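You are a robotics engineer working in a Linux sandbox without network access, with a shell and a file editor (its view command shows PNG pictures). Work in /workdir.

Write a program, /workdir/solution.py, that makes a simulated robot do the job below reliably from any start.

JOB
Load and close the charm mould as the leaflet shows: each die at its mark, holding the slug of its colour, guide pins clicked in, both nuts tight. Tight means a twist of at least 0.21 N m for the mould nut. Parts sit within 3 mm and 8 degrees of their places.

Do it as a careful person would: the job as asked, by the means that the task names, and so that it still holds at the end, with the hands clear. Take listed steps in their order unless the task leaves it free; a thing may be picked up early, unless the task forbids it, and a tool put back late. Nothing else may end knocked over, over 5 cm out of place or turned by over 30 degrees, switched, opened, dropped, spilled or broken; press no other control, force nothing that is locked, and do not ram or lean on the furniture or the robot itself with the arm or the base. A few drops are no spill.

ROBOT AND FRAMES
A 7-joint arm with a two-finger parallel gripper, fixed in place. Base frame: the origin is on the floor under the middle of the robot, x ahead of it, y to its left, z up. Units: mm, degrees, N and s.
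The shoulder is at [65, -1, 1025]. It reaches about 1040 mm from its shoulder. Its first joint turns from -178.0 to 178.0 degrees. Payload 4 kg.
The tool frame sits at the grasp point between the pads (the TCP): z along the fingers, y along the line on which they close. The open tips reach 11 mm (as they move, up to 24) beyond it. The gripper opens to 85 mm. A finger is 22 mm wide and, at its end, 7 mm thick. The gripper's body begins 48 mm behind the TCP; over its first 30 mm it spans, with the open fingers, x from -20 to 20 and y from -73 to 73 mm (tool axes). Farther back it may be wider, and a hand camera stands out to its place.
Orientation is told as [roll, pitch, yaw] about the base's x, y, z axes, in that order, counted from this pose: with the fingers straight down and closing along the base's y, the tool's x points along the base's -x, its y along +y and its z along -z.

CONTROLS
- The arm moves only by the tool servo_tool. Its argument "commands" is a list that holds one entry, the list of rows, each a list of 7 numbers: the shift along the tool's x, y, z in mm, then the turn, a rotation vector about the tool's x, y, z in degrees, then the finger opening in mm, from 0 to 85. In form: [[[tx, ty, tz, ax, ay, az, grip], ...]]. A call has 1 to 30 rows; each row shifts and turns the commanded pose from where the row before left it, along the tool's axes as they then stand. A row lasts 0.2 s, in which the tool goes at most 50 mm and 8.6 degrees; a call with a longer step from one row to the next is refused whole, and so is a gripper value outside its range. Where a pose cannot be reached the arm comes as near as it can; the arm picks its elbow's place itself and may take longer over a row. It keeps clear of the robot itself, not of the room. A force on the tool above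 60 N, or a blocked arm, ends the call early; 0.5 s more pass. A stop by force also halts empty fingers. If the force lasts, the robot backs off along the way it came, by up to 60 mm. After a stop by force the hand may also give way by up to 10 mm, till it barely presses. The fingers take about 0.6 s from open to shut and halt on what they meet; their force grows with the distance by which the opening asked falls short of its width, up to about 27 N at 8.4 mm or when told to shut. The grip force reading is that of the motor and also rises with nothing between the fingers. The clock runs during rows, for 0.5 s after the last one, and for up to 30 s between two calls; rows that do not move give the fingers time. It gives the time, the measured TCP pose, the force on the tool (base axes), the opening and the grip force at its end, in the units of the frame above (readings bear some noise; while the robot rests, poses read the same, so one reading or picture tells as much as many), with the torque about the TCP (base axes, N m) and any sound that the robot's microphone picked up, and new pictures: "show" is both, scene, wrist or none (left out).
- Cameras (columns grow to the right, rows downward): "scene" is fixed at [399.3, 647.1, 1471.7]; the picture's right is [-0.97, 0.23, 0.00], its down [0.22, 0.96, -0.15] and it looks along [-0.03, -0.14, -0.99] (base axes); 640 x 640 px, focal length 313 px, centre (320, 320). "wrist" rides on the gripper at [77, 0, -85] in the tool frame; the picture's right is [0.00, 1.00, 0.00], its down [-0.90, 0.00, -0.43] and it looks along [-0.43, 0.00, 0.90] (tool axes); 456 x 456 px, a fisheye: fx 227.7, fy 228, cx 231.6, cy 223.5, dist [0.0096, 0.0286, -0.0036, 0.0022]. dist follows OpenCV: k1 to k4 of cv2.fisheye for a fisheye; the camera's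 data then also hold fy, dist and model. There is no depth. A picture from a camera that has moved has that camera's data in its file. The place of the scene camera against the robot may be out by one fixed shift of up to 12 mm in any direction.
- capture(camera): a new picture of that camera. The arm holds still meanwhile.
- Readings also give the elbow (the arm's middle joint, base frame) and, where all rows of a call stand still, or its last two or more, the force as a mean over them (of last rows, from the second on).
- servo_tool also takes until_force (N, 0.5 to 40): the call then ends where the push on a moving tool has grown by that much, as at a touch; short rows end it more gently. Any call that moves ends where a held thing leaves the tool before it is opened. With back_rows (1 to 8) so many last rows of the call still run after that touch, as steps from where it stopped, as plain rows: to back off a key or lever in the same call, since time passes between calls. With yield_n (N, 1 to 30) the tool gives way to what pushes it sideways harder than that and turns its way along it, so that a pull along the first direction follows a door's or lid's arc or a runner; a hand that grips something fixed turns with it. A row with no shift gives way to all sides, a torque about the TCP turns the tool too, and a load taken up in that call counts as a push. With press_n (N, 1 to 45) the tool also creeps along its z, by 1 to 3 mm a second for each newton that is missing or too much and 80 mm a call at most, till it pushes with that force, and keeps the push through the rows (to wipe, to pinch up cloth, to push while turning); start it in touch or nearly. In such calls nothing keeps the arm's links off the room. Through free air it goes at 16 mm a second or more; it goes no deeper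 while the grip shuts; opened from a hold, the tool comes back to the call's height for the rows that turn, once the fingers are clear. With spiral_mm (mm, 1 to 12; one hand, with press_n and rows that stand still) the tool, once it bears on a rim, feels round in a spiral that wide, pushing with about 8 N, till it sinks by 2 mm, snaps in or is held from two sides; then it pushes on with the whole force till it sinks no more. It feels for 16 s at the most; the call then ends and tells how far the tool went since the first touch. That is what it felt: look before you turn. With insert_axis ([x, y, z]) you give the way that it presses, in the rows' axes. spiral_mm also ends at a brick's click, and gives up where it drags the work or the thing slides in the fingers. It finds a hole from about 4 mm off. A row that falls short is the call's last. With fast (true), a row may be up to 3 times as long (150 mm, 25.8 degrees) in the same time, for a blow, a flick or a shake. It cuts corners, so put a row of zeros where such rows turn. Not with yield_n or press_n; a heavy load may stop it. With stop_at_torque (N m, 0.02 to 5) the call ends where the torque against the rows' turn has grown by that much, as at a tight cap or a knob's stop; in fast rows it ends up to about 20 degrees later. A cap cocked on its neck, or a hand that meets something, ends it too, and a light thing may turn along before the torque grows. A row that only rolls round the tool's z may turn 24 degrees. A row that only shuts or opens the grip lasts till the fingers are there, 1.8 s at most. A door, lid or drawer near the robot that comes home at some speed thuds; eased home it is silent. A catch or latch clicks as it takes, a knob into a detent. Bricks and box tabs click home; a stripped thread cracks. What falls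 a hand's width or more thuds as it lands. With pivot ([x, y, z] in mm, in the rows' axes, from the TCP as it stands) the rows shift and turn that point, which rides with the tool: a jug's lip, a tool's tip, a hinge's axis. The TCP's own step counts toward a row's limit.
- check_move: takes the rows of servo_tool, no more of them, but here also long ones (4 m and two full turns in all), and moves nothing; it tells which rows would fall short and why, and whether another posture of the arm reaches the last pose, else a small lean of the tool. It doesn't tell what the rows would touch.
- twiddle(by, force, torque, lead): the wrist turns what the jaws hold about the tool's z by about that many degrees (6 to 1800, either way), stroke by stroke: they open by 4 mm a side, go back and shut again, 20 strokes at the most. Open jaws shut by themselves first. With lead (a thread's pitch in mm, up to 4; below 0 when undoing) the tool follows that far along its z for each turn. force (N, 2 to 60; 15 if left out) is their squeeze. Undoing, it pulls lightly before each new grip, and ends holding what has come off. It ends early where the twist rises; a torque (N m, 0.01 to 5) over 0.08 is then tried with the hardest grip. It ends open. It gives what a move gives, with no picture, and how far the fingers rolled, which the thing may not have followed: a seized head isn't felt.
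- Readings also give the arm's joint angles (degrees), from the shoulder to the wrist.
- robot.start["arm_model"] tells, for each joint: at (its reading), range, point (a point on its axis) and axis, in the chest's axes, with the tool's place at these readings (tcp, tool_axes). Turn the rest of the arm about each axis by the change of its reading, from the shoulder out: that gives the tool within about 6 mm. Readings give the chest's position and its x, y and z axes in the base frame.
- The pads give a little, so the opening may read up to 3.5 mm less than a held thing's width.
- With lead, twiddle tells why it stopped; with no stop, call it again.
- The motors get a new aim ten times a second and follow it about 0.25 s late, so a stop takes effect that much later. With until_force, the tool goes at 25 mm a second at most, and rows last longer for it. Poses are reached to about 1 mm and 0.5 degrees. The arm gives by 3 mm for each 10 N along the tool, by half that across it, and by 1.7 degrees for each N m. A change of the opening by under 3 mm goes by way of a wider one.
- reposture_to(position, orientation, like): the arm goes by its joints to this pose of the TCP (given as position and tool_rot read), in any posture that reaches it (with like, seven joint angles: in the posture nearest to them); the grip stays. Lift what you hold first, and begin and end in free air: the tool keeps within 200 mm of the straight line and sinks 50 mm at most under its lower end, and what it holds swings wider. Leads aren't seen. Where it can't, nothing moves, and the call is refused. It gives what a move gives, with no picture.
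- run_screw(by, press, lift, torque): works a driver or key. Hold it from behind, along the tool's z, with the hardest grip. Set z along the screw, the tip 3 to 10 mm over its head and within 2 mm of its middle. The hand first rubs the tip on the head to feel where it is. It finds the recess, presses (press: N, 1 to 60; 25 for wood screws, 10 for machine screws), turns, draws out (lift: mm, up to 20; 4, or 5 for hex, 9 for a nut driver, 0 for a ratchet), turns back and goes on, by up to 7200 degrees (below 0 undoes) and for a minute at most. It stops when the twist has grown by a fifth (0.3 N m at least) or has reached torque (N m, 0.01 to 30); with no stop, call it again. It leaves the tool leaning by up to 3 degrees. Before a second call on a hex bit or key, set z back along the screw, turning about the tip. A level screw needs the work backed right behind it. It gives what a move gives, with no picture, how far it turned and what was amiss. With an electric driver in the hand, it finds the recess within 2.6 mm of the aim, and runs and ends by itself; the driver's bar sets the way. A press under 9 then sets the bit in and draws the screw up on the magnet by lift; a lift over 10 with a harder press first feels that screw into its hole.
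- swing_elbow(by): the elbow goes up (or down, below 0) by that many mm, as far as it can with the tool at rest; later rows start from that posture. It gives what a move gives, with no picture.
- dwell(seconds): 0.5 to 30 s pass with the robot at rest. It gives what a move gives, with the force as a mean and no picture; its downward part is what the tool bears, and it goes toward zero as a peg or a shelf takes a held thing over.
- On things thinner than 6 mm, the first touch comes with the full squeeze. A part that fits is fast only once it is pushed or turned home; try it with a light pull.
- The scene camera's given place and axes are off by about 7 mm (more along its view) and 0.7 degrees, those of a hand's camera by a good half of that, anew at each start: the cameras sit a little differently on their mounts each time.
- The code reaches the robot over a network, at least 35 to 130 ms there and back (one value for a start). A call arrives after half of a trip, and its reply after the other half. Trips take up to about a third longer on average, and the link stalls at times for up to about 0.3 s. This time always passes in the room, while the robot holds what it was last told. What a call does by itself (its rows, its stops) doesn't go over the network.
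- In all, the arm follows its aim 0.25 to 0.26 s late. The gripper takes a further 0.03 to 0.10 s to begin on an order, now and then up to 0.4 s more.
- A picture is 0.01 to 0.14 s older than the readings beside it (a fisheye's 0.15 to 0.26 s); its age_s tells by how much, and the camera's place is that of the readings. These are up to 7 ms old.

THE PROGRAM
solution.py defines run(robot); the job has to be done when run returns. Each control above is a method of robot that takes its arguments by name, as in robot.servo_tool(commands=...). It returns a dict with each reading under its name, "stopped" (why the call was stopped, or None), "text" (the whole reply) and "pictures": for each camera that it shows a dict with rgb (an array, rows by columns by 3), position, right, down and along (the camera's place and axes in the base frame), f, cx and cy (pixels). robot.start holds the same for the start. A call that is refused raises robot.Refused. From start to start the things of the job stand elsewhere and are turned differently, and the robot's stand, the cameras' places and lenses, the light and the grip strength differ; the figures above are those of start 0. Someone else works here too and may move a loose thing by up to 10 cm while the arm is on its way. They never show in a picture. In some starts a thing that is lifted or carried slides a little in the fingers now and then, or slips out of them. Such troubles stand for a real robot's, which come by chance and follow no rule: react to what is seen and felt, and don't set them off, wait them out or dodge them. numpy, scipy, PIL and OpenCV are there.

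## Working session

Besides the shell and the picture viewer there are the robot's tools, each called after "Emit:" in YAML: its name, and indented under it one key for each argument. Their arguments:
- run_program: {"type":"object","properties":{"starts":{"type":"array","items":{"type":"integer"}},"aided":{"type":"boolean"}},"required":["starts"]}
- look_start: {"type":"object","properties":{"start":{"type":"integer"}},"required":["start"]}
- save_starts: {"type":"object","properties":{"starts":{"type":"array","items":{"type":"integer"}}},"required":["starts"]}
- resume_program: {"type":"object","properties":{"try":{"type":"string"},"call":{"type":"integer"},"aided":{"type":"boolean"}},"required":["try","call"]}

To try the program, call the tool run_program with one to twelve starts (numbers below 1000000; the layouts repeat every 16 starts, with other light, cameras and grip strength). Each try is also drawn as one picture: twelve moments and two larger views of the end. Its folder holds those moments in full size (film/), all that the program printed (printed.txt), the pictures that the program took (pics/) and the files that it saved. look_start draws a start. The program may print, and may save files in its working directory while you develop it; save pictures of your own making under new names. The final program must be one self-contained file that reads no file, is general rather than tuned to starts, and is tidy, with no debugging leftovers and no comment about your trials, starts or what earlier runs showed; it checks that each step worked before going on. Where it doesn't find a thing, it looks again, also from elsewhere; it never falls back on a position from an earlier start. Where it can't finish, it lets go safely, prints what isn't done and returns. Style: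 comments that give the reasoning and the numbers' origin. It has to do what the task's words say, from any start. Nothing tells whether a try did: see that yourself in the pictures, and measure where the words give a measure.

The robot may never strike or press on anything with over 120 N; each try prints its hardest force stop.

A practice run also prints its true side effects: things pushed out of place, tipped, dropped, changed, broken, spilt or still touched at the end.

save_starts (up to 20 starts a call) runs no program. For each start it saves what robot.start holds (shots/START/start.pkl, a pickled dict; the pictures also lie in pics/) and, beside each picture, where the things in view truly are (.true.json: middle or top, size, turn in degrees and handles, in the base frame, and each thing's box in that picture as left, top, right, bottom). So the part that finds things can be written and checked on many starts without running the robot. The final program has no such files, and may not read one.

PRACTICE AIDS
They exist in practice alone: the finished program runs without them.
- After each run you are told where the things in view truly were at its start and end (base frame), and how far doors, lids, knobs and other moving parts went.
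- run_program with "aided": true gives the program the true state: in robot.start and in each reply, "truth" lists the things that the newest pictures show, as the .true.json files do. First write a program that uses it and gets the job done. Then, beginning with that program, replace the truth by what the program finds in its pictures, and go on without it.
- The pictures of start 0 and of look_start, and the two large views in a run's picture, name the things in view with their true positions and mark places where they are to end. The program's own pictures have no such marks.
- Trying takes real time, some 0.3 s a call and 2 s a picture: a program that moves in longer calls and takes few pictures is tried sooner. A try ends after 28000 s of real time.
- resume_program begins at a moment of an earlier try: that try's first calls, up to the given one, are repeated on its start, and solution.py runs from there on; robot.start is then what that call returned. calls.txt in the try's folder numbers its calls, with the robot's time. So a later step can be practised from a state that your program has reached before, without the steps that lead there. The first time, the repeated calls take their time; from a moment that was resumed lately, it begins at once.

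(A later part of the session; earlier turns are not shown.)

```bash
cd /workdir/dev; cat src/c_shapes.py src/e_search.py
```

```text
# ------------------------------------------------------------------------------------------- shapes

class Solid:
    """A box, or an upright cylinder if it is given two sizes (diameter, height)."""

    def __init__(self, size, at=(0, 0, 0), colour=None, outlined=True, bevel=0.0):
        self.round = len(size) == 2
        self.half = np.array([size[0], size[-2], size[-1]]) / 2
        self.at, self.colour, self.outlined = np.array(at, float), colour, outlined
        rim = ring(2, 0, count=24)[:-1, :2] if self.round else square(2, 2, 0)[:-1, :2]
        corners = np.array([[x, y, z] for z in (-1, 1) for x, y in rim])
        self.corners = self.at + np.vstack([corners * (self.half - bevel * cut) for cut in (X + Y, UP)])

    def distance(self, points):
        """Negative inside."""
        q = np.abs(points - self.at)
        if self.round:
            return np.maximum(np.hypot(q[..., 0], q[..., 1]) - self.half[0], q[..., 2] - self.half[2])
        return (q - self.half).max(-1)

    def skin(self, step):
        ticks = [np.linspace(-h, h, int(np.ceil(2 * h / step)) + 1) for h in self.half]
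        points = np.stack(np.meshgrid(*ticks), -1).reshape(-1, 3) + self.at
        depth = -self.distance(points)
        return points[(depth > -0.3) & (depth < 0.7 * step)]


def ring(diameter, z, x=0.0, y=0.0, count=16):
    a = np.linspace(0, 2 * np.pi, count + 1)
    return np.c_[x + diameter / 2 * np.cos(a), y + diameter / 2 * np.sin(a), z + 0 * a]


def square(length, width, z, x=0.0):
    return np.array([[x + i * length / 2, j * width / 2, z] for i, j in ((1, 1), (-1, 1), (-1, -1), (1, -1), (1, 1))])


def along(line, step):
    """Evenly spaced points on a polyline, and its direction at each."""
    pieces = np.diff(line, axis=0)
    run = np.r_[0, np.cumsum(norm(pieces))]
    count = max(int(run[-1] / step), 8)
    at = (np.arange(count) + 0.5) * run[-1] / count
    k = np.searchsorted(run, at) - 1
    return line[k] + unit(pieces[k]) * (at - run[k])[:, None], unit(pieces[k])


class Kind:
    """A sort of thing: its solids, the rims drawn on its faces, and how it is gripped.

    width is what the jaws close on, top the upper end of that piece, and bite how far the fingertips
    may reach down it without meeting what the thing stands on or is set into. seat is its height over
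    the base's top face when it is home, and depth how far it sinks from the first touch to there.
    """

    def __init__(self, name, solids, rims=(), width=0.0, top=0.0, bite=0.0, seat=0.0, depth=0.0, step=3.0, sure=0.65):
        self.name, self.solids, self.rims, self.step = name, solids, rims, step
        self.width, self.top, self.bite, self.seat, self.depth, self.sure = width, top, bite, seat, depth, sure
        self.round = solids[0].round
        self.corners = np.vstack([solid.corners for solid in solids])
        self.radius = norm(self.corners).max()
        self.skin = np.vstack([solid.skin(1.0 if self.radius < 50 else 1.4) for solid in solids])


# Sizes measured on the kit with the calibrated wrist camera and the jaws. The base's frame lies in its
# top face with the marks toward -y; the plate's in the middle of its slab.
POCKETS = (-72.0, -24.0, 24.0, 72.0)
MARK_Y = -32.5
PIN_HOLES = ((-108.0, 20.0), (108.0, -20.0))
STUDS = ((-112.0, -17.0), (112.0, 17.0))
SOCKETS = ((145.0, 70.0), (145.0, 15.0))
BASE_HEIGHT, STUD_TOP = 25.4, 58.0
COLOURS = ("red", "yellow", "blue", "green")

BASE = Kind("base", [Solid((260, 96, BASE_HEIGHT), (0, 0, -BASE_HEIGHT / 2), outlined=False)]
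            + [Solid((8, STUD_TOP), (x, y, STUD_TOP / 2)) for x, y in STUDS],
            [square(260, 96, 0)] + [square(33.4, 33.4, 0, x) for x in POCKETS]
            + [ring(10.5, 0, x, y) for x, y in PIN_HOLES], step=5.0)
BOARD = Kind("board", [Solid((370, 200, 9), colour="wood")]
             + [Solid((19, 14), (x, y, 11.5), outlined=False) for x, y in SOCKETS], step=8.0)
LEAFLET = Kind("leaflet", [Solid((420, 4, 270))], step=12.0)
DIE = Kind("die", [Solid((31.6, 31.6, 23), colour="own", bevel=0.4)], [ring(22.6, 11.5)], width=32, top=11.5, bite=10.5,
           seat=1.6, depth=10.0)
SLUG = Kind("slug", [Solid((20.5, 15), colour="own", bevel=1.4)], width=20.6, top=7.5, bite=8.5, seat=15.6, depth=5.0, step=2.0)
PIN = Kind("pin", [Solid((10, 56), bevel=1.2)], [ring(7.6, 28), ring(7.6, -28)], width=10, top=28, bite=20, seat=18.6, depth=10.0,
           sure=0.5)
PLATE = Kind("plate", [Solid((256, 68, 8), outlined=False), Solid((68, 18, 22), (0, 0, 15), colour="dark")],
             [square(256, 68, 4)] + [ring(11.4, 4, x, y) for x, y in PIN_HOLES]
             + [ring(9.5, 4, x, y) for x, y in STUDS], width=18, top=26, bite=19, seat=27.1, depth=35.0,
             step=5.0, sure=0.55)
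COLLAR = Kind("collar", [Solid((19, 10), colour="dark", bevel=0.8)], width=19.6, top=5, bite=8.5, seat=36.1, depth=27.0, step=2.0)
NUT = Kind("nut", [Solid((27.4, 11), colour="brass", bevel=1.8)], [ring(7.6, 5.5), ring(7.6, -5.5)], width=27.4, top=5.5,
           bite=9.5, seat=54.1, depth=9.5, step=2.5)


class Thing:
    def __init__(self, kind, pose, colour=None):
        self.kind, self.pose, self.colour = kind, pose, colour
        self.score = 0.0
        self.seat = None   # its pose in the base's frame, once it is home

    def copy(self):
        return Thing(self.kind, self.pose, self.colour)

    def __str__(self):
        return f"{self.colour} {self.kind.name}" if self.colour else self.kind.name

    def distance(self, points):
        local = self.pose.inverse(points)
        return np.min([solid.distance(local) for solid in self.kind.solids], axis=0)


def fingertip(opening):
    """How far the tips reach past the TCP: they swing on 57 mm links, 11 mm when open and 24 at most."""
    return np.sqrt(57.15 ** 2 - (opening / 2 - 5.8) ** 2) - 33.0


def hand_pieces(opening):
    """The hand as convex pieces in the tool frame. Each runs between two rectangles (x0, x1, y0, y1, z)."""
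    inner, tip = opening / 2, fingertip(opening)
    pieces = [[(-20, 20, -inner - 31, inner + 31, -48), (-38, 38, -inner - 31, inner + 31, -80)],
              [(-58, 44, -44, 44, -85), (-58, 44, -44, 44, -145)],      # coupling and cable box
              [(-42, 42, -42, 42, -145), (-42, 42, -42, 42, -310)],     # wrist
              [(40, 88, -48, 48, -130), (40, 88, -48, 48, -170)],       # the arm's own camera housing
              [(60, 100, -22, 22, -80), (60, 104, -22, 22, -120)]]      # the wrist camera
    for side in (-1, 1):
        knuckle = (-14, 14, side * inner, side * (inner + 31), tip - 47)
        pieces += [[(-11, 11, side * inner, side * (inner + 7), tip), knuckle],
                   [knuckle, (-20, 20, 0, side * (inner + 31), -48)]]
    return [np.array([[[[x, y, z] for y in (y0, y1)] for x in (x0, x1)] for x0, x1, y0, y1, z in piece], float)
            for piece in pieces]


# ------------------------------------------------------------------------------------------- search

LIKELY, CERTAIN = 0.5, 0.68   # scores of fits: the kit's parts reach 0.6 to 0.95, look-alikes stay under 0.6


class Volume:
    """For a grid over the table, how well the views agree that a cell has each colour.

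    The agreement is a geometric mean: it lets one of many views be blocked, but wants at least two.
    """

    STEP = 2.5

    def __init__(self, views, low, high, heights):
        self.views = views
        ticks = [heights] + [np.arange(low[k], high[k], self.STEP) for k in (1, 0)]
        self.points = np.stack(np.meshgrid(*map(np.float32, ticks), indexing="ij")[::-1], -1)
        count = np.zeros(self.points.shape[:3], np.float32)
        self.agreement = {colour: np.zeros_like(count) for colour in views[0].maps if colour != "clear"}
        for view, k in itertools.product(views, range(len(heights))):
            uv = view.project(self.points[k]).astype(np.float32)
            seen = view.sample("clear", uv) > 0.99
            count[k] += seen
            for colour, total in self.agreement.items():
                total[k] += np.log(view.sample(colour, uv) + 0.08) * seen
        for total in self.agreement.values():
            total[:] = (np.exp(total / np.maximum(count, 1)) - 0.08) * (count >= 2)

    def blobs(self, colour, size, least):
        """Middles, cells and long directions of the patches of about this size that stand out, the clearest first."""
        volume, sigma = self.agreement[colour], size / 4 / self.STEP
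        near, far = (ndimage.gaussian_filter(volume, (0.8, s, s), mode="constant") for s in (sigma, 2.5 * sigma))
        bump = near - far
        cells = np.argwhere((bump == ndimage.maximum_filter(bump, (5, 7, 7))) & (bump > least))
        found = []
        for k, j, i in sorted(cells.tolist(), key=lambda cell: -bump[tuple(cell)])[:150]:
            patches, _ = ndimage.label(volume[k] > 0.5 * volume[k, j, i])
            patch = self.points[k][patches == patches[j, i]].astype(float)
            patch = patch[norm(patch - self.points[k, j, i]) < 70]
            lengthwise = np.linalg.svd(patch - patch.mean(0), full_matrices=False)[2][0]
            found.append((self.points[k, j, i].astype(float), patch, heading(lengthwise)))
        return found


def nearest(views, point):
    return sorted(views, key=lambda view: norm(view.camera.p - point))[:7]


def best_fit(kind, colour, poses, views, others, reaches=(5, 4), **options):
    """The thing that fits best when started from each of the poses."""
    tries = [Thing(kind, pose, colour) for pose in poses]
    views = nearest(views, poses[0].p)
    for thing in tries:
        fit(thing, views, others, reaches=reaches, **options)
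    best = max(tries, key=lambda thing: thing.score)
    fit(best, views, others, reaches=(3, 2), **options)
    return best


def find_base(volume):
    """The base shows by its marks in a row, of which one may be missed; they also tell whose pocket is which."""
    marks = [(colour, p) for colour in COLOURS for p, patch, _ in volume.blobs(colour, 14, 0.02)[:30] if len(patch) < 70]
    slots = np.array([[x, MARK_Y, 0] for x in POCKETS])
    guesses = []
    for (_, a), (_, b) in itertools.permutations(marks, 2):
        for i, j in ((0, 3), (0, 2), (1, 3)):
            if abs(norm((b - a)[:2]) - (POCKETS[j] - POCKETS[i])) < 6:
                R = turn(UP, heading(b - a))
                pose = Pose((a + b) / 2 - R @ (slots[i] + slots[j]) / 2, R)
                votes = len({colour for colour, p in marks if norm((pose(slots) - p) * [1, 1, 0.5]).min() < 7})
                if votes >= 3:
                    guesses.append((votes, pose))
    found = []
    for _, pose in sorted(guesses, key=lambda guess: -guess[0])[:10]:
        found.append(best_fit(BASE, None, [pose], volume.views, (), tilt=(0.3, 0.3, 5)))
        if found[-1].score > 0.7:
            break
    base = max((base for base in found if base.score > 0.5), key=lambda base: base.score, default=None)
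    if not base:
        raise Setback("the mould base is not to be seen")
    spots = base.pose(slots[:, None] + ring(5, 0, count=6))
    tints = {colour: sum(view.sample(colour, view.project(spots)).mean(1) for view in volume.views) for colour in COLOURS}
    base.marks = max(itertools.permutations(COLOURS), key=lambda order: sum(tints[c][k] for k, c in enumerate(order)))
    return base


def find_board(volume, table):
    """The rectangle of the board's size with the most wood inside it and the least around it."""
    wood, points = volume.agreement["wood"][0, ::2, ::2], volume.points[0, ::2, ::2]
    y, x = np.mgrid[-46:47, -46:47] * 2 * volume.STEP
    best = (-1, None)
    for yaw in range(0, 180, 2):
        outside = (np.abs(np.dstack([x, y]) @ turn(UP, yaw)[:2, :2]) - BOARD.solids[0].half[:2]).max(-1)
        inner, outer = (outside > -25) & (outside < 0), (outside > 0) & (outside < 15)
        match = cv2.filter2D(wood, -1, inner / inner.sum() - outer / outer.sum(), borderType=cv2.BORDER_CONSTANT)
        if match.max() > best[0]:
            best = (match.max(), Pose([*points.reshape(-1, 3)[match.argmax(), :2], table + 4.5], turn(UP, yaw)))
    board = best_fit(BOARD, None, [best[1]], volume.views, (), shift=(9, 9, 1), tilt=(0.05, 0.05, 3))
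    if board.score < 0.3:
        raise Setback("the board with the parts is not to be seen")
    return board


def standing_pins(places, views, others):
    """Pins fitted upright at each of the places, the best first."""
    pins = [best_fit(PIN, None, [Pose(p)], views, others, shift=(4, 4, 1), tilt=(1, 1, 1)) for p in places]
    return sorted(pins, key=lambda pin: -pin.score)


def socket_places(board):
    return [board.pose((x, y, 4.5 + PIN.top)) for x, y in SOCKETS]


def orient_board(board, views):
    """The pins in their sockets tell which end of the board is which."""
    ends = [Thing(BOARD, board.pose @ Pose((0, 0, 0), turn(UP, yaw))) for yaw in (0, 180)]
    board.pose = max(ends, key=lambda end: sum(pin.score for pin in standing_pins(socket_places(end), views, [end]))).pose


def find_leaflet(cloud, table, views, toward):
    """The steep plane through most of the high feature points, and its end on the side of the point toward."""
    high = cloud[(cloud[:, 2] > table + 70) & (cloud[:, 2] < table + 290)]
    if len(high) < 20:
        return None
    trios = high[np.random.default_rng(0).integers(len(high), size=(600, 3))]
    normals = unit(np.cross(trios[:, 1] - trios[:, 0], trios[:, 2] - trios[:, 0]))
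    on_plane = (np.abs(high @ normals.T - dot(normals, trios[:, 0])) < 4) & (np.abs(normals[:, 2]) < 0.6) & (norm(normals) > 0.5)
    points = high[on_plane[:, on_plane.sum(0).argmax()]]
    if len(points) < 20:
        return None
    middle = points.mean(0)
    normal = np.linalg.svd(points - middle, full_matrices=False)[2][2]
    across = unit(np.cross(normal, UP))
    across *= np.sign(across @ (toward - middle))
    upward = np.cross(across, normal)
    upward *= np.sign(upward[2])
    length, _, height = 2 * LEAFLET.solids[0].half
    # The print ends a little short of the sheet; the fit finds the edge itself.
    middle = middle + across * (np.percentile((points - middle) @ across, 97) - length / 2)
    middle = middle + upward * ((table - middle[2]) / upward[2] + height / 2)
    R = np.c_[across, np.cross(upward, across), upward]
    return best_fit(LEAFLET, None, [Pose(middle + across * s, R) for s in range(0, 70, 10)], views, (),
                    shift=(10, 3, 3), tilt=(2, 0.5, 2), frame=R)


def starting_poses(kind, p, patch, lengthwise, stance):
    """Where fits may start for a blob."""
    if kind is PLATE:
        return [Pose(patch.mean(0) - UP * z, turn(UP, lengthwise)) for z in (10, 18) if len(patch) > 60 and stance == "standing"]
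    if kind is PIN:
        # A lying pin makes blobs at its ends; if it lies against something, the patch does not tell its direction.
        ways = {"standing": [], "propped": [], "lying": [lengthwise, lengthwise + 180], "beside": range(0, 360, 15)}[stance]
        return [Pose(p + 22 * turn(UP, way) @ X, turn(UP, way) @ turn(Y, 90)) for way in ways] or [Pose(p)] * (stance == "standing")
    if stance == "lying":
        return [Pose(p, turn(UP, yaw) @ turn(Y, 90)) for yaw in range(0, 180 if kind.round else 360, 30)]
    places, tips, yaws = [p], [np.eye(3)], [0] if kind.round else (0, 22, 45, 67)
    if stance == "beside":
        # A shadow or glare may draw a blob aside.
        places, yaws = p + ring(14, 0, count=6)[1:], yaws[::2]
    if stance == "propped":
        tips = [turn(turn(UP, way) @ X, 20) for way in (0, 90, 180, 270)]
    return [Pose(place, tip @ turn(UP, yaw)) for place in places for tip in tips for yaw in yaws]


def overlap(thing, others):
    """How deep the thing's skin lies in any of the others, the deepest tenth aside."""
    skin = thing.pose(thing.kind.skin[::23])
    return max((-np.percentile(other.distance(skin), 10) for other in others), default=0.0)


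def rest(thing, views, others, table):
    """Lays a part that is nearly level quite level, on the table or the board if it is that near to one.

    Fits tilt by up to 5 degrees on their own, while a part propped on the board's edge tilts by over 16.
    """
    axis = thing.pose.R[:, 2]
    normals = [axis, unit(UP - axis * axis[2])] if thing.kind.round else thing.pose.R.T
    normal = max(normals, key=lambda normal: abs(normal[2]))
    tip = swing(normal * np.sign(normal[2]), UP)
    if norm(rotvec(tip)) > 9:
        return False
    thing.pose = thing.pose.turned(tip, thing.pose.p)
    gaps = thing.pose(thing.kind.corners)[:, 2].min() - table - np.array([0, 2 * BOARD.solids[0].half[2]])
    gap = gaps[np.abs(gaps).argmin()]
    if abs(gap) < 2:
        thing.pose += -UP * gap
    fit(thing, nearest(views, thing.pose.p), others, shift=(3, 3, 0.1 if abs(gap) < 2 else 2), tilt=(0.02, 0.02, 5), reaches=(3, 2))
    return True


def find_parts(volume, kind, colour, others, relief, count, doubt):
    """Up to count loose parts of a kind; doubt tells for a thing how much speaks for its being a look-alike."""
    def lowered(pose):
        return pose if kind is PLATE else pose + -UP * relief.headroom(pose(kind.skin), 0)

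    blobs = [blob for blob in volume.blobs(colour or kind.solids[-1].colour or "thin", kind.width, 0.05)
             if all(other.distance(blob[0]) > 0 for other in others if other.kind.radius < 50)]
    blobs = sorted(blobs, key=lambda blob: doubt(Thing(kind, Pose(blob[0]))) > 0.03)
    found = []
    for stance in ("standing", "propped", "lying", "beside"):
        # Much on a table is thin, so for a pin many more blobs are tried.
        for blob in blobs[:70 if kind is PIN and stance != "beside" else 10]:
            poses = [lowered(pose) for pose in starting_poses(kind, *blob, stance)]
            if poses and all(thing.distance(blob[0]) > 3 for thing, plain in found if plain):
                # Glare may shift a blob by a fifth of the part's width.
                thing = best_fit(kind, colour, poses, volume.views, others, reaches=(max(kind.width // 3.4, 5), 5, 4))
                if kind is DIE:
                    # Only its bore tells which way up a die is, and a bore in glare shows weakly.
                    upset = best_fit(DIE, colour, [thing.pose @ Pose((0, 0, 0), turn(X, 180))], volume.views, others, reaches=())
                    thing = upset if upset.score > thing.score + 0.15 else thing
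                if thing.score > LIKELY and overlap(thing, others) < 3.5:
                    level = rest(thing, volume.views, others, relief.table)
                    thing.score -= doubt(thing)
                    # Only a level part that fits well makes it needless to try the other stances.
                    found.append((thing, level and thing.score > CERTAIN))
        found.sort(key=lambda entry: -entry[0].score)
        found = [entry for k, entry in enumerate(found)
                 if all(better.distance(entry[0].pose.p) > 3 for better, _ in found[:k])]
        if sum(plain or thing.score > CERTAIN + 0.1 and stance != "standing" for thing, plain in found) >= count:
            break
    return [thing for thing, _ in found[:count] if thing.score > LIKELY]
```

```bash
cd /workdir/dev; cat src/d_vision.py; cat dg.py; cat hook.py hook1.py hook2.py hook3.py; cat lib.py
```

```text
# ------------------------------------------------------------------------------------------- vision

def colour_maps(rgb):
    """How surely each pixel has each of the kit's colours, from 0 to 1.

    The limits lie between the kit's hues and saturations: wood stays under 0.5 in saturation and brass
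    over 0.6; steel and table are nearly colourless and serve for the white balance.
    """
    _, sat, val = cv2.split(cv2.cvtColor(rgb, cv2.COLOR_RGB2HSV))
    neutral = (sat < 0.2) & (val > 0.45) & (val < 0.97)
    if neutral.sum() > 2000:
        cast = rgb[neutral].mean(0)
        rgb = rgb * (cast.mean() / cast) ** 0.7
    hue, sat, val = cv2.split(cv2.cvtColor(cv2.GaussianBlur(rgb, (0, 0), 0.6), cv2.COLOR_RGB2HSV))

    def tint(middle, reach, pale, full):
        return ramp(np.abs(wrap(hue - middle)), reach + 5, reach) * ramp(sat, pale, full) * ramp(val, 0.08, 0.16)

    # Glare pales the yellow parts, but leaves their hue apart from wood's.
    maps = {"red": tint(0, 14, 0.3, 0.45), "blue": tint(221, 14, 0.26, 0.4), "green": tint(128, 26, 0.2, 0.34),
            "yellow": np.maximum(tint(53, 11, 0.44, 0.58), tint(57, 9, 0.22, 0.34)), "brass": tint(39, 9, 0.47, 0.6),
            "wood": tint(37, 10, 0.17, 0.27), "dark": ramp(val, 0.46, 0.3) * ramp(sat * val, 0.16, 0.1)}
    # A steel pin has no colour of its own; it stands out from the median of its surroundings by being thin.
    root = (np.sqrt(np.clip(rgb, 0, 1)) * 255).astype(np.uint8)
    maps["thin"] = ramp(cv2.GaussianBlur(norm(root - cv2.medianBlur(root, 31).astype(np.float32)), (0, 0), 1.5), 6, 30)
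    return {name: (values * 255).astype(np.uint8) for name, values in maps.items()}


class View:
    """One picture of the wrist camera (an OpenCV fisheye)."""

    def __init__(self, reply, mount):
        picture = reply["pictures"]["wrist"]
        self.rgb = picture["rgb"].astype(np.float32) / 255
        self.focal = np.array([picture["f"], picture["fy"]])
        self.centre = np.array([picture["cx"], picture["cy"]])
        self.bend = np.r_[picture["dist"][::-1], 1.0]
        # The TCP reading and the picture's own axes are the steady readings; the mount links them to the lens.
        self.rider = Pose(reply["position"], np.array([picture[key] for key in ("right", "down", "along")]).T)
        self.tool = tool_pose(reply)
        self.camera = self.rider @ mount
        self.maps = colour_maps(self.rgb)
        self.maps["clear"] = self._clear(reply["grip_width"])

    def _clear(self, opening):
        """Set where a pixel is inside the lens's circle and not on the hand."""
        clear = np.zeros(self.rgb.shape[:2], np.uint8)
        cv2.circle(clear, self.centre.astype(int).tolist(), int(1.08 * self.focal[0]), 1, -1)
        pieces = hand_pieces(opening)
        for piece in [pieces[0], *pieces[-4:]]:
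            uv = self.project(self.tool(piece.reshape(-1, 3)))
            cv2.fillConvexPoly(clear, cv2.convexHull(uv.round().astype(np.int32)), 0)
        return cv2.erode(clear, np.ones((5, 5)), borderValue=0) * np.uint8(255)

    def project(self, points):
        q = self.camera.inverse(points)
        across = np.hypot(q[..., 0], q[..., 1]) + 1e-9
        off_axis = np.arctan2(across, q[..., 2])
        return q[..., :2] * (off_axis * np.polyval(self.bend, off_axis ** 2) / across)[..., None] * self.focal + self.centre

    def rays(self, uv):
        """Unit directions in the camera's axes."""
        flat = (uv - self.centre) / self.focal
        off_axis = bent = norm(flat)
        for _ in range(8):
            off_axis = bent / np.polyval(self.bend, off_axis ** 2)
        return np.concatenate([unit(flat) * np.sin(off_axis)[..., None], np.cos(off_axis)[..., None]], -1)

    def sample(self, name, uv):
        """The named map (or "rgb") at the pixels; uv has the shape (..., n, 2)."""
        image = self.rgb if name == "rgb" else self.maps[name]
        grid = uv.astype(np.float32).reshape(-1, uv.shape[-2], 2)
        values = (cv2.remap(image, grid, None, cv2.INTER_CUBIC) if name == "rgb"
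                  else cv2.remap(image, grid, None, cv2.INTER_LINEAR) / np.float32(255))
        return values.reshape(uv.shape[:-1] + image.shape[2:])


def calibrate(views, mount):
    """Gives the views the mount at which matched features' rays meet; returns it and the points where they do.

    The camera's given place is several millimetres off, more than the parts' play.
    """
    sift = cv2.SIFT_create(contrastThreshold=0.015, enable_precise_upscale=True)
    features = []
    for view in views:
        grey = (cv2.cvtColor(view.rgb, cv2.COLOR_RGB2GRAY) * 255).astype(np.uint8)
        mask = cv2.erode(view.maps["clear"], np.ones((13, 13)))
        spots, codes = sift.detectAndCompute(grey, mask)
        if len(spots) > 10:
            features.append((view.rider, view.rays(np.array([spot.pt for spot in spots])), codes))
    matches = [[(rider.p, rider.R, rays[k]) for (rider, rays, _), k in ((a, best.queryIdx), (b, best.trainIdx))]
               for a, b in itertools.combinations(features, 2) if norm(a[0].p - b[0].p) > 25
               for best, second in cv2.BFMatcher().knnMatch(a[2], b[2], k=2) if best.distance < 0.75 * second.distance]
    if len(matches) < 150:
        raise Setback("too little texture to calibrate the camera")
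    place, axes, rays = (np.array([[side[k] for side in match] for match in matches]) for k in range(3))

    def geometry(x):
        eyes = place + axes @ (mount.p + x[:3])
        sights = np.einsum("nkij,nkj->nki", axes, rays @ (turn(x[3:], 1) @ mount.R).T)
        return eyes[:, 0], eyes[:, 1] - eyes[:, 0], sights[:, 0], sights[:, 1]

    def misses(x):
        _, baseline, first, second = geometry(x)
        a, b = np.cross(baseline, first), np.cross(baseline, second)
        return views[0].focal[0] * dot(a, second) / np.sqrt(dot(a, a) + dot(b, b))

    x = np.zeros(6)
    for pixels in (2.0, 0.3):
        x = least_squares(misses, x, loss="cauchy", f_scale=pixels).x
    eye, baseline, first, second = geometry(x)
    across = np.cross(first, second)
    depth = dot(np.cross(baseline, second), across) / dot(across, across)
    good = (np.abs(misses(x)) < 0.6) & (norm(across) > 0.06) & (depth > 80)
    found = Pose(mount.p + x[:3], turn(x[3:], 1) @ mount.R)
    for view in views:
        view.camera = view.rider @ found
    return found, (eye + first * depth[:, None])[good]


def model_edges(thing, view, others):
    """Points on the thing's outline and rims that the view can see, their directions, and the colour inside."""
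    eye = thing.pose.inverse(view.camera.p)
    lines = [(rim, None) for rim in thing.kind.rims]
    for solid in thing.kind.solids:
        if solid.outlined:
            sights = unit(solid.corners - eye)
            flat = sights @ swing(UP, sights.mean(0))
            order = cv2.convexHull((flat[:, :2] / flat[:, 2:]).astype(np.float32), returnPoints=False)[:, 0]
            lines.append((solid.corners[np.r_[order, order[0]]], thing.colour if solid.colour == "own" else solid.colour))
    samples = [along(line, thing.kind.step) for line, _ in lines]
    points = thing.pose(np.vstack([p for p, _ in samples]))
    directions = np.vstack([d for _, d in samples]) @ thing.pose.R.T
    colours = np.concatenate([[colour or ""] * len(p) for (p, _), (_, colour) in zip(samples, lines)])
    lookout = points[:, None] + unit(view.camera.p - points)[:, None] * np.r_[2:20:3, 20:130:7][:, None]
    seen = (view.sample("clear", view.project(points)) > 0.99) & (thing.distance(lookout).min(1) > -0.5)
    for other in others:
        if other is not thing and norm(other.pose.p - thing.pose.p) < other.kind.radius + thing.kind.radius + 100:
            seen &= other.distance(lookout).min(1) > (-0.5 if other.kind.radius > 50 else 0.3)
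    return points[seen], directions[seen], colours[seen]


def picture_edges(view, points, directions, colours, reach):
    """Looks up to reach pixels across each model edge for the picture's edge.

    Returns the normal of the plane through the lens and the edge found, and how distinct that is (0 to 1).
    """
    uv = view.project(points)
    run = unit(view.project(points + directions) - uv)
    out = run[:, ::-1] * [1, -1]
    offsets = np.arange(-reach - 2, reach + 2.1, 0.5)
    across = uv[:, None] + offsets[:, None] * out[:, None]
    profile = np.mean([view.sample("rgb", across + k * run[:, None]) for k in (-1, 0, 1)], axis=0)
    slope = norm(ndimage.gaussian_filter1d(np.sqrt(np.abs(profile)), 1.3, axis=1, order=1))
    weight = np.ones_like(slope)
    for colour in set(colours) - {""}:
        own = view.sample(colour, across[colours == colour])
        weight[colours == colour, 4:-4] = np.clip(own[:, :-8] - own[:, 8:], 0, 1) * 0.9 + 0.1
    weight *= view.sample("clear", across) > 0.5
    peak = (slope >= np.roll(slope, 1, 1)) & (slope > np.roll(slope, -1, 1)) & (np.abs(offsets) <= reach)
    # Grain makes slopes of about 0.004 a sample, the kit's edges 0.015 and more.
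    merit = peak * weight * np.sqrt(slope) * np.exp(-(offsets / reach) ** 2)
    k, rows = merit.argmax(1).clip(1, len(offsets) - 2), np.arange(len(uv))
    before, at, after = slope[rows, k - 1], slope[rows, k], slope[rows, k + 1]
    shift = offsets[k] + 0.25 * (after - before) / (2 * at - before - after + 1e-9)
    sights = view.rays(uv + np.clip(shift, -reach, reach)[:, None] * out) @ view.camera.R.T
    distinct = (merit[rows, k] > 0) * ramp(at, 0.004, 0.012) * ramp(weight[rows, k], -0.4, 0.55)
    return unit(np.cross(sights, directions)), distinct


def fit(thing, views, others=(), shift=(20, 20, 20), tilt=(30, 30, 30), reaches=(5, 3, 2), frame=np.eye(3)):
    """Moves the thing till its edges lie on those in the views; its score is the share of them that then do.

    shift and tilt say how far it may be from its present pose, along and about the frame's axes.
    """
    start = thing.pose
    stiffness = np.r_[1 / np.array(shift), 1 / np.radians(tilt)]
    thing.score = 0.0
    for reach in reaches:
        found = []
        for view in views:
            points, directions, colours = model_edges(thing, view, others)
            if len(points) >= 6:
                normals, distinct = picture_edges(view, points, directions, colours, reach)
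                normals *= (view.focal[0] / norm(points - view.camera.p))[:, None]
                found.append((thing.pose.inverse(points), normals, normals @ view.camera.p, distinct))
        if not found:
            break
        local, normals, offsets, distinct = map(np.concatenate, zip(*found))
        for _ in range(5):
            points = thing.pose(local)
            miss = dot(normals, points) - offsets
            weight = np.sqrt(distinct) / (1 + (miss / (0.45 * reach)) ** 2)
            rows = np.c_[normals @ frame, np.cross(points - thing.pose.p, normals) @ frame] * weight[:, None]
            moved = np.r_[(thing.pose.p - start.p) @ frame, np.radians(rotvec(thing.pose.R @ start.R.T)) @ frame]
            step = np.linalg.solve(rows.T @ rows + np.diag(stiffness ** 2), -rows.T @ (miss * weight) - stiffness ** 2 * moved)
            thing.pose = Pose(thing.pose.p + frame @ step[:3], turn(frame @ step[3:], np.degrees(1)) @ thing.pose.R)
        thing.score = np.sum(distinct * np.exp(-(miss / 1.0) ** 2)) / (len(miss) + 2)
    return thing.score


import sys,re,glob
f=glob.glob(f'/workdir/runs/{sys.argv[1]}*/dbg.txt')[0]; L=open(f).read().split('\n')
def sh(l):
    l=re.sub(r"'stopped in row (\d+)': .(the force on the tool changed|it sank|the torque against|[^,}]{0,40})[^}]*",lambda m:f'STOP{m[1]} {m[2][:22] if "force on" not in m[2] else "f"}',l)
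    l=l.replace("'the tool went since the first touch'",'went').replace("'","").replace('servo','').replace(', ',',').replace('until_force: ','uf').replace('stop_at_torque: ','sat')
    if 'T' not in sys.argv: l=re.sub(r' T \[[^]]*\]','',l)
    return re.sub(r' j3 \S+','',re.sub(r' +',' ',l))
if len(sys.argv)==2:
    o=''
    for l in L:
        if l[:1] in '<>' and l:
            l=re.sub(r'cpu \S+','',l)
            if l[0]=='>': o+=('\n' if re.search('fetch|stock|reach_nut|INJ',l) else '')+(' '+l[2:].replace('call ','@') if re.search('fetch|stock|reach_nut|INJ|push',l) else '')
            else: o+=' '+' '.join(l.split()[2:])
        elif l.startswith('END'): o+='\n'+l
    print(re.sub(r' +',' ',o))
else:
    on=False
    for l in L:
        m=re.match(r'\s+\[(\d+)\]',l)
        if m: on=int(sys.argv[2])<=int(m[1])<=int(sys.argv[3])
        if on and not l.startswith('> '): print(sh(l))


# ======== DEV HOOK
import pickle as _pk, time as _tm, traceback as _tb
np.set_printoptions(precision=2, suppress=True, linewidth=200)
_LOG = []; _TXT = open('dbg.txt', 'w'); _TRUTH = []
def say(*a):
    print(*[round(float(x), 2) if isinstance(x, (float, np.floating)) else x for x in a], file=_TXT, flush=True)
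def _note(T):
    for t in T or []:
        if t['name'] not in ('mould base', 'pressure plate') and 'die' not in t['name']:
            c = [o for o in _TRUTH if o['name'] == t['name'] and norm(np.array(o['centre']) - t['centre']) < 12]
        else: c = [o for o in _TRUTH if o['name'] == t['name']]
        for o in c: _TRUTH.remove(o)
        _TRUTH.append(t)
def thing_of(t):
    n = t['name']; c = np.array(t['centre'], float); R = turn(UP, t.get('yaw', 0))
    if 'die' in n: return Thing(DIE, Pose(c, R), dict(h='red', s='yellow', f='blue', b='green')[n[0]])
    if 'base' in n: return Thing(BASE, Pose(c - [0, 0, 16.6], R))
    if 'plate' in n: return Thing(PLATE, Pose(c - [0, 0, 11], R))
    for k, K in (('slug', SLUG), ('pin', PIN), ('collar', COLLAR), ('nut', NUT)):
        if k in n: return Thing(K, Pose(c, R))
def terr(th):
    T = _LAST[0] if _LAST[0] else []
    c = [(thing_of(t), t) for t in T]; c = [(o, t) for o, t in c if o and o.kind is th.kind and (th.kind is not DIE or o.colour == th.colour)]
    if not c: return '-'
    o, t = min(c, key=lambda o: norm(o[0].pose.p - th.pose.p))
    return f"err{(th.pose.p - o.pose.p).round(1)} tilt {angle(th.pose.R[:,2],UP):.0f}/{t['tilt']}" + (f" yaw{wrap(4*(heading(th.pose.R[:,0])-t['yaw']))/4:.1f}" if not th.kind.round else '')
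_LAST = [None]
class _Spy:
    def __init__(s, r): s.r = r; s.start = r.start; s.Refused = r.Refused; _note(r.start.get('truth')); _LOG.append(dict(call='start', reply=r.start))
    def __getattr__(s, name):
        def f(**k):
            r = _TAMPER[0](s.r, name, k) if _TAMPER[0] else getattr(s.r, name)(**k)
            if r.get('pictures'): _note(r.get('truth')); _LAST[0] = r.get('truth')
            _LOG.append(dict(call=name, args=k, reply={a: b for a, b in r.items() if a != 'arm_model' and (a != 'truth' or r.get('pictures'))}))
            o = {a: b for a, b in k.items() if a not in ('commands', 'show', 'like', 'position', 'orientation', 'insert_axis')}
            x = {a: (b[:70] if isinstance(b, str) else b) for a, b in r.items() if a not in ('clock', 'position', 'tool_rot', 'contact_force', 'ft_torque', 'grip_width', 'finger_force', 'stopped', 'text', 'pictures', 'joint angles', 'elbow', 'chest position', 'chest axes', 'truth', 'arm_model', 'mean force', "joints allow a turn about the tool's z of")}
            say(f'    [{len(_LOG)-1}]', r.get('clock'), name[:5], len(k['commands'][0]) if 'commands' in k else '', o or '', r.get('position'), r.get('tool_rot'), 'F', r.get('mean force', r.get('contact_force')), 'T', r.get('ft_torque'), 'w', r.get('grip_width'), 'j3', (r.get('joint angles') or [0]*3)[2], x or '', 'PIC' if r.get('pictures') else '')
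            return r
        return f
_fit = fit
def fit(thing, views, *a, **k):
    p0 = thing.pose; s = _fit(thing, views, *a, **k)
    if len(views) == 1 and k.get('tilt') == (0.1, 0.1, 4): say('  hover', thing, s, 'moved', thing.pose.p - p0.p, terr(thing))
    return s
_JOB = [None]; _TAMPER = [None]
def _wrap(cls, name, show=None):
    f = getattr(cls, name)
    def g(self, *a, **k):
        t = _tm.process_time(); say(f'> {name}', *[str(x) for x in a if isinstance(x, (Thing, float, int))], 'call', len(_LOG))
        try: r = f(self, *a, **k)
        except Setback as e: say(f'< {name} SETBACK', e); raise
        say(f'< {name} cpu', _tm.process_time() - t, show(self, r, *a) if show else '')
        return r
    setattr(cls, name, g)
def _state(job):
    _LOG.append(dict(call='state', mount=(job.mount.p, job.mount.R), table=job.table, things=[(t.kind.name, t.colour, t.pose.p.copy(), t.pose.R.copy(), t.score, t.seat and (t.seat.p.copy(), t.seat.R)) for t in job.things()]))
import json as _js
def _fmt(t): return f'{t} {t.score:.2f} {terr(t)}'
_survey = Bench.survey
def survey(self, aside):
    _survey(self, aside); _LAST[0] = list(_TRUTH); _JOB[0] = self
    say('mount', self.mount.p, rotvec(self.mount.R), 'table', self.table, 'marks', self.base.marks, 'leaflet', self.leaflet and (self.leaflet.pose.p, self.leaflet.score))
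    for t in self.things(): say('  ', _fmt(t))
    _state(self)
    TT = [t for t in map(thing_of, _TRUTH) if t and t.kind is not BASE]
    bad = [t for t in self.parts if not any(o.kind is t.kind and norm(o.pose.p - t.pose.p) < 5 for o in TT)]
    if TT and bad or len(self.parts) != 15 or not self.leaflet: print('survey bad', list(map(str, bad)), len(self.parts), bool(self.leaflet))
Bench.survey = survey
_stock = Bench.take_stock
def take_stock(self, spot, more):
    say('> stock', spot, more, 'call', len(_LOG)); _state(self); t0 = _tm.process_time()
    _stock(self, spot, more); _state(self); say('< stock cpu', _tm.process_time() - t0, len(self.parts))
    for t in self.things():
        if not t.seat: say('  ', _fmt(t))
Bench.take_stock = take_stock
_wrap(Job, 'fetch', lambda s, r, *a: f'lean {angle(s.arm.aim.R[:,2],-UP):.0f}')
_wrap(Job, 'lower', lambda s, r, *a: f'short {r:.1f}')
_wrap(Job, 'confirm', lambda s, r, t, seat, v: 'off %.1f %.1f %.1f' % s.misfit(t, seat))
_wrap(Job, 'push_home')
_wrap(Job, "reach_nut", lambda s, r, n: f"lean {angle(s.strokes[n][0].R[:,2],-UP):.0f} {np.ptp(s.strokes[n][1]):.0f}")
_wrap(Job, 'play', lambda s, r, *a: f'play {r:.2f}')
_wrap(Job, 'screw', lambda s, r, *a: f'{a[1]:.0f}>{r if r is None else round(r)}')
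_wrap(Job, 'put_down')
_wrap(Job, 'free_hand')
_grip = Job.check_grip
def check_grip(self, view):
    a = self.in_hand; _grip(self, view); d = a.inverse @ self.in_hand
    say('  grip', self.held, self.in_hand.p - a.p, rotvec(d.R), terr(self.held))
    if norm(d.p) > 2: print('slid', self.held, d.p.round(1), terr(self.held))
Job.check_grip = check_grip
_base = Job.check_base
def check_base(self, view):
    a = self.base.pose; _base(self, view); say('  base', self.base.score, self.base.pose.p - a.p, terr(self.base))
Job.check_base = check_base
def run(robot):
    try:
        job = Job(_Spy(robot)); job.work()
        if robot.start.get('truth'):
            job.view_of(job.base.pose.p, UP * 260); _state(job); B = [t for t in _LAST[0] if t['name'] == 'mould base'][0]; P = thing_of(B).pose.inverse
            say('END', ' '.join(f"{t['name'].split()[-1][:3]}{P(t['centre']).round(0).astype(int).tolist()}t{t['tilt']}" for t in _LAST[0] if 'yaw' in t and thing_of(t) and t is not B))
        if '_after' in globals(): _after(job)
    except Exception: print(_tb.format_exc()[-700:])
    _pk.dump(_LOG, open('log.pkl', 'wb'))
_BASES = {0: [327.0, 625.0], 1: [285.0, 592.0], 2: [205.0, 693.0], 3: [246.0, 616.0], 4: [143.0, 578.0], 5: [127.0, 692.0], 6: [286.0, 619.0], 7: [224.0, 672.0], 8: [237.0, 516.0], 9: [284.0, 680.0], 10: [169.0, 569.0], 11: [162.0, 503.0], 12: [320.0, 569.0], 13: [268.0, 649.0], 14: [236.0, 504.0], 15: [243.0, 579.0]}
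def _layout(robot):
    b = [t for t in robot.start['truth'] if t['name'] == 'mould base'][0]['centre'][:2]
    return min(_BASES, key=lambda k: norm(np.array(_BASES[k]) - b))
_COUNT = {}
def _tamper(r, name, k):
    job = _JOB[0]
    if name == 'servo_tool' and job and job.held and k.get('show') == 'wrist' and len(k['commands'][0]) >= 7:
        n = job.held.kind.name; _COUNT[n] = _COUNT.get(n, 0) + 1
        f = FAULTS.get(_layout(r), {}).get((n, _COUNT[n]))
        if f is not None:
            rows = k['commands'][0]; m = max(int(f * (len(rows) - 2)), 1)
            r.servo_tool(commands=[rows[:m] + [[0] * 6 + [job.held.kind.width + 14]]], show='none')
            rep = dict(r.servo_tool(commands=[[[0] * 7]], show='none')); rep['stopped'] = 'dropped'; say('> INJECT', n, f); say('< INJECT')
            return rep
    return getattr(r, name)(**k)
_TAMPER[0] = _tamper
FAULTS = {14: {('pin', 2): 0.25}, 11: {('slug', 2): 0.6, ('collar', 1): 0.4, ('nut', 1): 0.4}, 1: {('die', 3): 0.4, ('plate', 1): 0.3}}
def _after(job):
    arm = job.arm
    for stud in STUDS:
        nut = job.nut_at(stud)
        if not nut: continue
        job.reach_nut(nut); grip, yaws = job.strokes[nut]; c = job.base.pose(nut.seat.p)
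        hold = lambda a: Pose(c, turn(UP, yaws.mean() - a)) @ grip
        arm.move(hold(0) + UP * 14, still=1); arm.move(hold(0), until_force=6); arm.grip(0); o = []
        for a in (2, 4, 6, 8, 10, 12, 14, 16):
            arm.follow([hold(a)], still=1); o.append(round(arm.twist(c), 2))
            if o[-1] > 0.3: break
        say('PROBE', ' '.join(map(str, o)), 'w', arm.width); print('probe', ' '.join(map(str, o)))
        arm.grip(38); arm.shift(UP * 30)
import glob,pickle,time,sys,os
os.environ.setdefault('OMP_NUM_THREADS','1'); os.environ.setdefault('OPENBLAS_NUM_THREADS','1')
exec(compile(''.join(open(f).read() for f in sorted(glob.glob('/workdir/dev/src/*.py'))),'/workdir/dev/all.py','exec'))
open('/workdir/dev/all.py','w').write(''.join(open(f).read() for f in sorted(glob.glob('/workdir/dev/src/*.py'))))
np.set_printoptions(precision=2,suppress=True,linewidth=170)
def logs(pat='0[01][09]'):
    return sorted(glob.glob(f'/workdir/runs/{pat}_start*/log.pkl'),key=lambda s:int(s.split('start')[1].split('/')[0]))
def reply(l): return dict(l['read'],pictures=dict(wrist=l['pic']))
def load(f,n=10):
    log=pickle.load(open(f,'rb')); r=reply(log[0]); pic=log[0]['pic']
    C=np.array([pic[k] for k in ('right','down','along')]).T
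    m0=Pose((np.array(pic['position'])-r['position'])@C)
    cf=f.replace('log.pkl','cal.pkl')
    if os.path.exists(cf): p,R,cloud=pickle.load(open(cf,'rb')); m=Pose(p,R)
    else:
        m,cloud=calibrate([View(reply(l),m0) for l in log[:n]],m0); pickle.dump((m.p,m.R,cloud),open(cf,'wb'))
    log[0]['truth']=log[0]['read']['truth']
    return log,[View(reply(l),m) for l in log],m,cloud
def truths(log,rng):
    T=[]
    for i in rng:
        for t in log[i]['truth']:
            if not any(o['name']==t['name'] and norm(np.array(o['centre'])-t['centre'])<8 for o in T): T.append(t)
    return T
def thing_of(t):
    n=t['name']; c=np.array(t['centre'],float); R=turn(UP,t.get('yaw',0))
    if 'die' in n: return Thing(DIE,Pose(c,R),dict(h='red',s='yellow',f='blue',b='green')[n[0]])
    if 'base' in n: return Thing(BASE,Pose(c-[0,0,16.6],R))
    if 'plate' in n: return Thing(PLATE,Pose(c-[0,0,11],R))
    if 'board' in n: return Thing(BOARD,Pose([c[0],c[1],784.5],R))
    for k,K in (('slug',SLUG),('pin',PIN),('collar',COLLAR),('nut',NUT)):
        if k in n: return Thing(K,Pose(c,R))
def draw(v,things,sc=3,box=None,others=None):
    im=cv2.resize((v.rgb[...,::-1]*255*(0.6+0.4*v.maps['clear'][...,None]/255)).astype(np.uint8),None,fx=sc,fy=sc,interpolation=cv2.INTER_CUBIC)
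    for t in things:
        p,_,_=model_edges(t,v,things if others is None else others)
        for q in v.project(p): cv2.circle(im,tuple(((q+.5)*sc-.5).round().astype(int).tolist()),1 if sc>2 else 0,(255,0,255),-1)
    if box is not None:
        c,h=box; im=cv2.getRectSubPix(im,(int(2*h*sc),int(2*h*sc)),tuple(map(float,(v.project(c)+.5)*sc)))
    return im
def sheet(ims,cols,out='/workdir/pics/a.png'):
    ims=list(ims)
    while len(ims)%cols: ims.append(np.zeros_like(ims[0]))
    cv2.imwrite(out,np.vstack([np.hstack(ims[i:i+cols]) for i in range(0,len(ims),cols)]))
KINDS={k.name:k for k in (BASE,BOARD,LEAFLET,DIE,SLUG,PIN,PLATE,COLLAR,NUT)}
class Run:
    def __init__(s,name):
        s.name=name; s.log=pickle.load(open(glob.glob(f'/workdir/runs/{name}*/log.pkl')[0],'rb'))
        s.states=[i for i,l in enumerate(s.log) if l['call']=='state']
        pic=s.log[0]['reply']['pictures']['wrist']; C=np.array([pic[k] for k in ('right','down','along')]).T
        s.m0=s.mount=Pose((np.array(pic['position'])-s.log[0]['reply']['position'])@C)
        if s.states: s.mount=Pose(*s.log[s.states[0]]['mount']); s.table=s.log[s.states[0]]['table']
        s.pics=[i for i,l in enumerate(s.log) if l['call']!='state' and i and 'wrist' in l['reply'].get('pictures',{})]
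    def view(s,i): return View(s.log[i]['reply'],s.mount)
    def survey(s): return [s.view(i) for i in s.pics if i<s.states[0]]
    def things(s,k=0):
        out=[]
        for n,c,p,R,sc,*seat in s.log[s.states[k]]['things']:
            t=Thing(KINDS[n],Pose(p,R),c); t.score=sc; t.seat=Pose(*seat[0]) if seat and seat[0] else None; out.append(t)
        return out
    def truth(s,idx):
        T=[]
        for i in idx:
            for t in s.log[i]['reply'].get('truth') or []:
                if 'yaw' in t and not any(o['name']==t['name'] and norm(np.array(o['centre'])-t['centre'])<8 for o in T): T.append(t)
        out=[]
        for t in T:
            th=thing_of(t)
            if th: th.tilt=t['tilt']; out.append(th)
        return out
```

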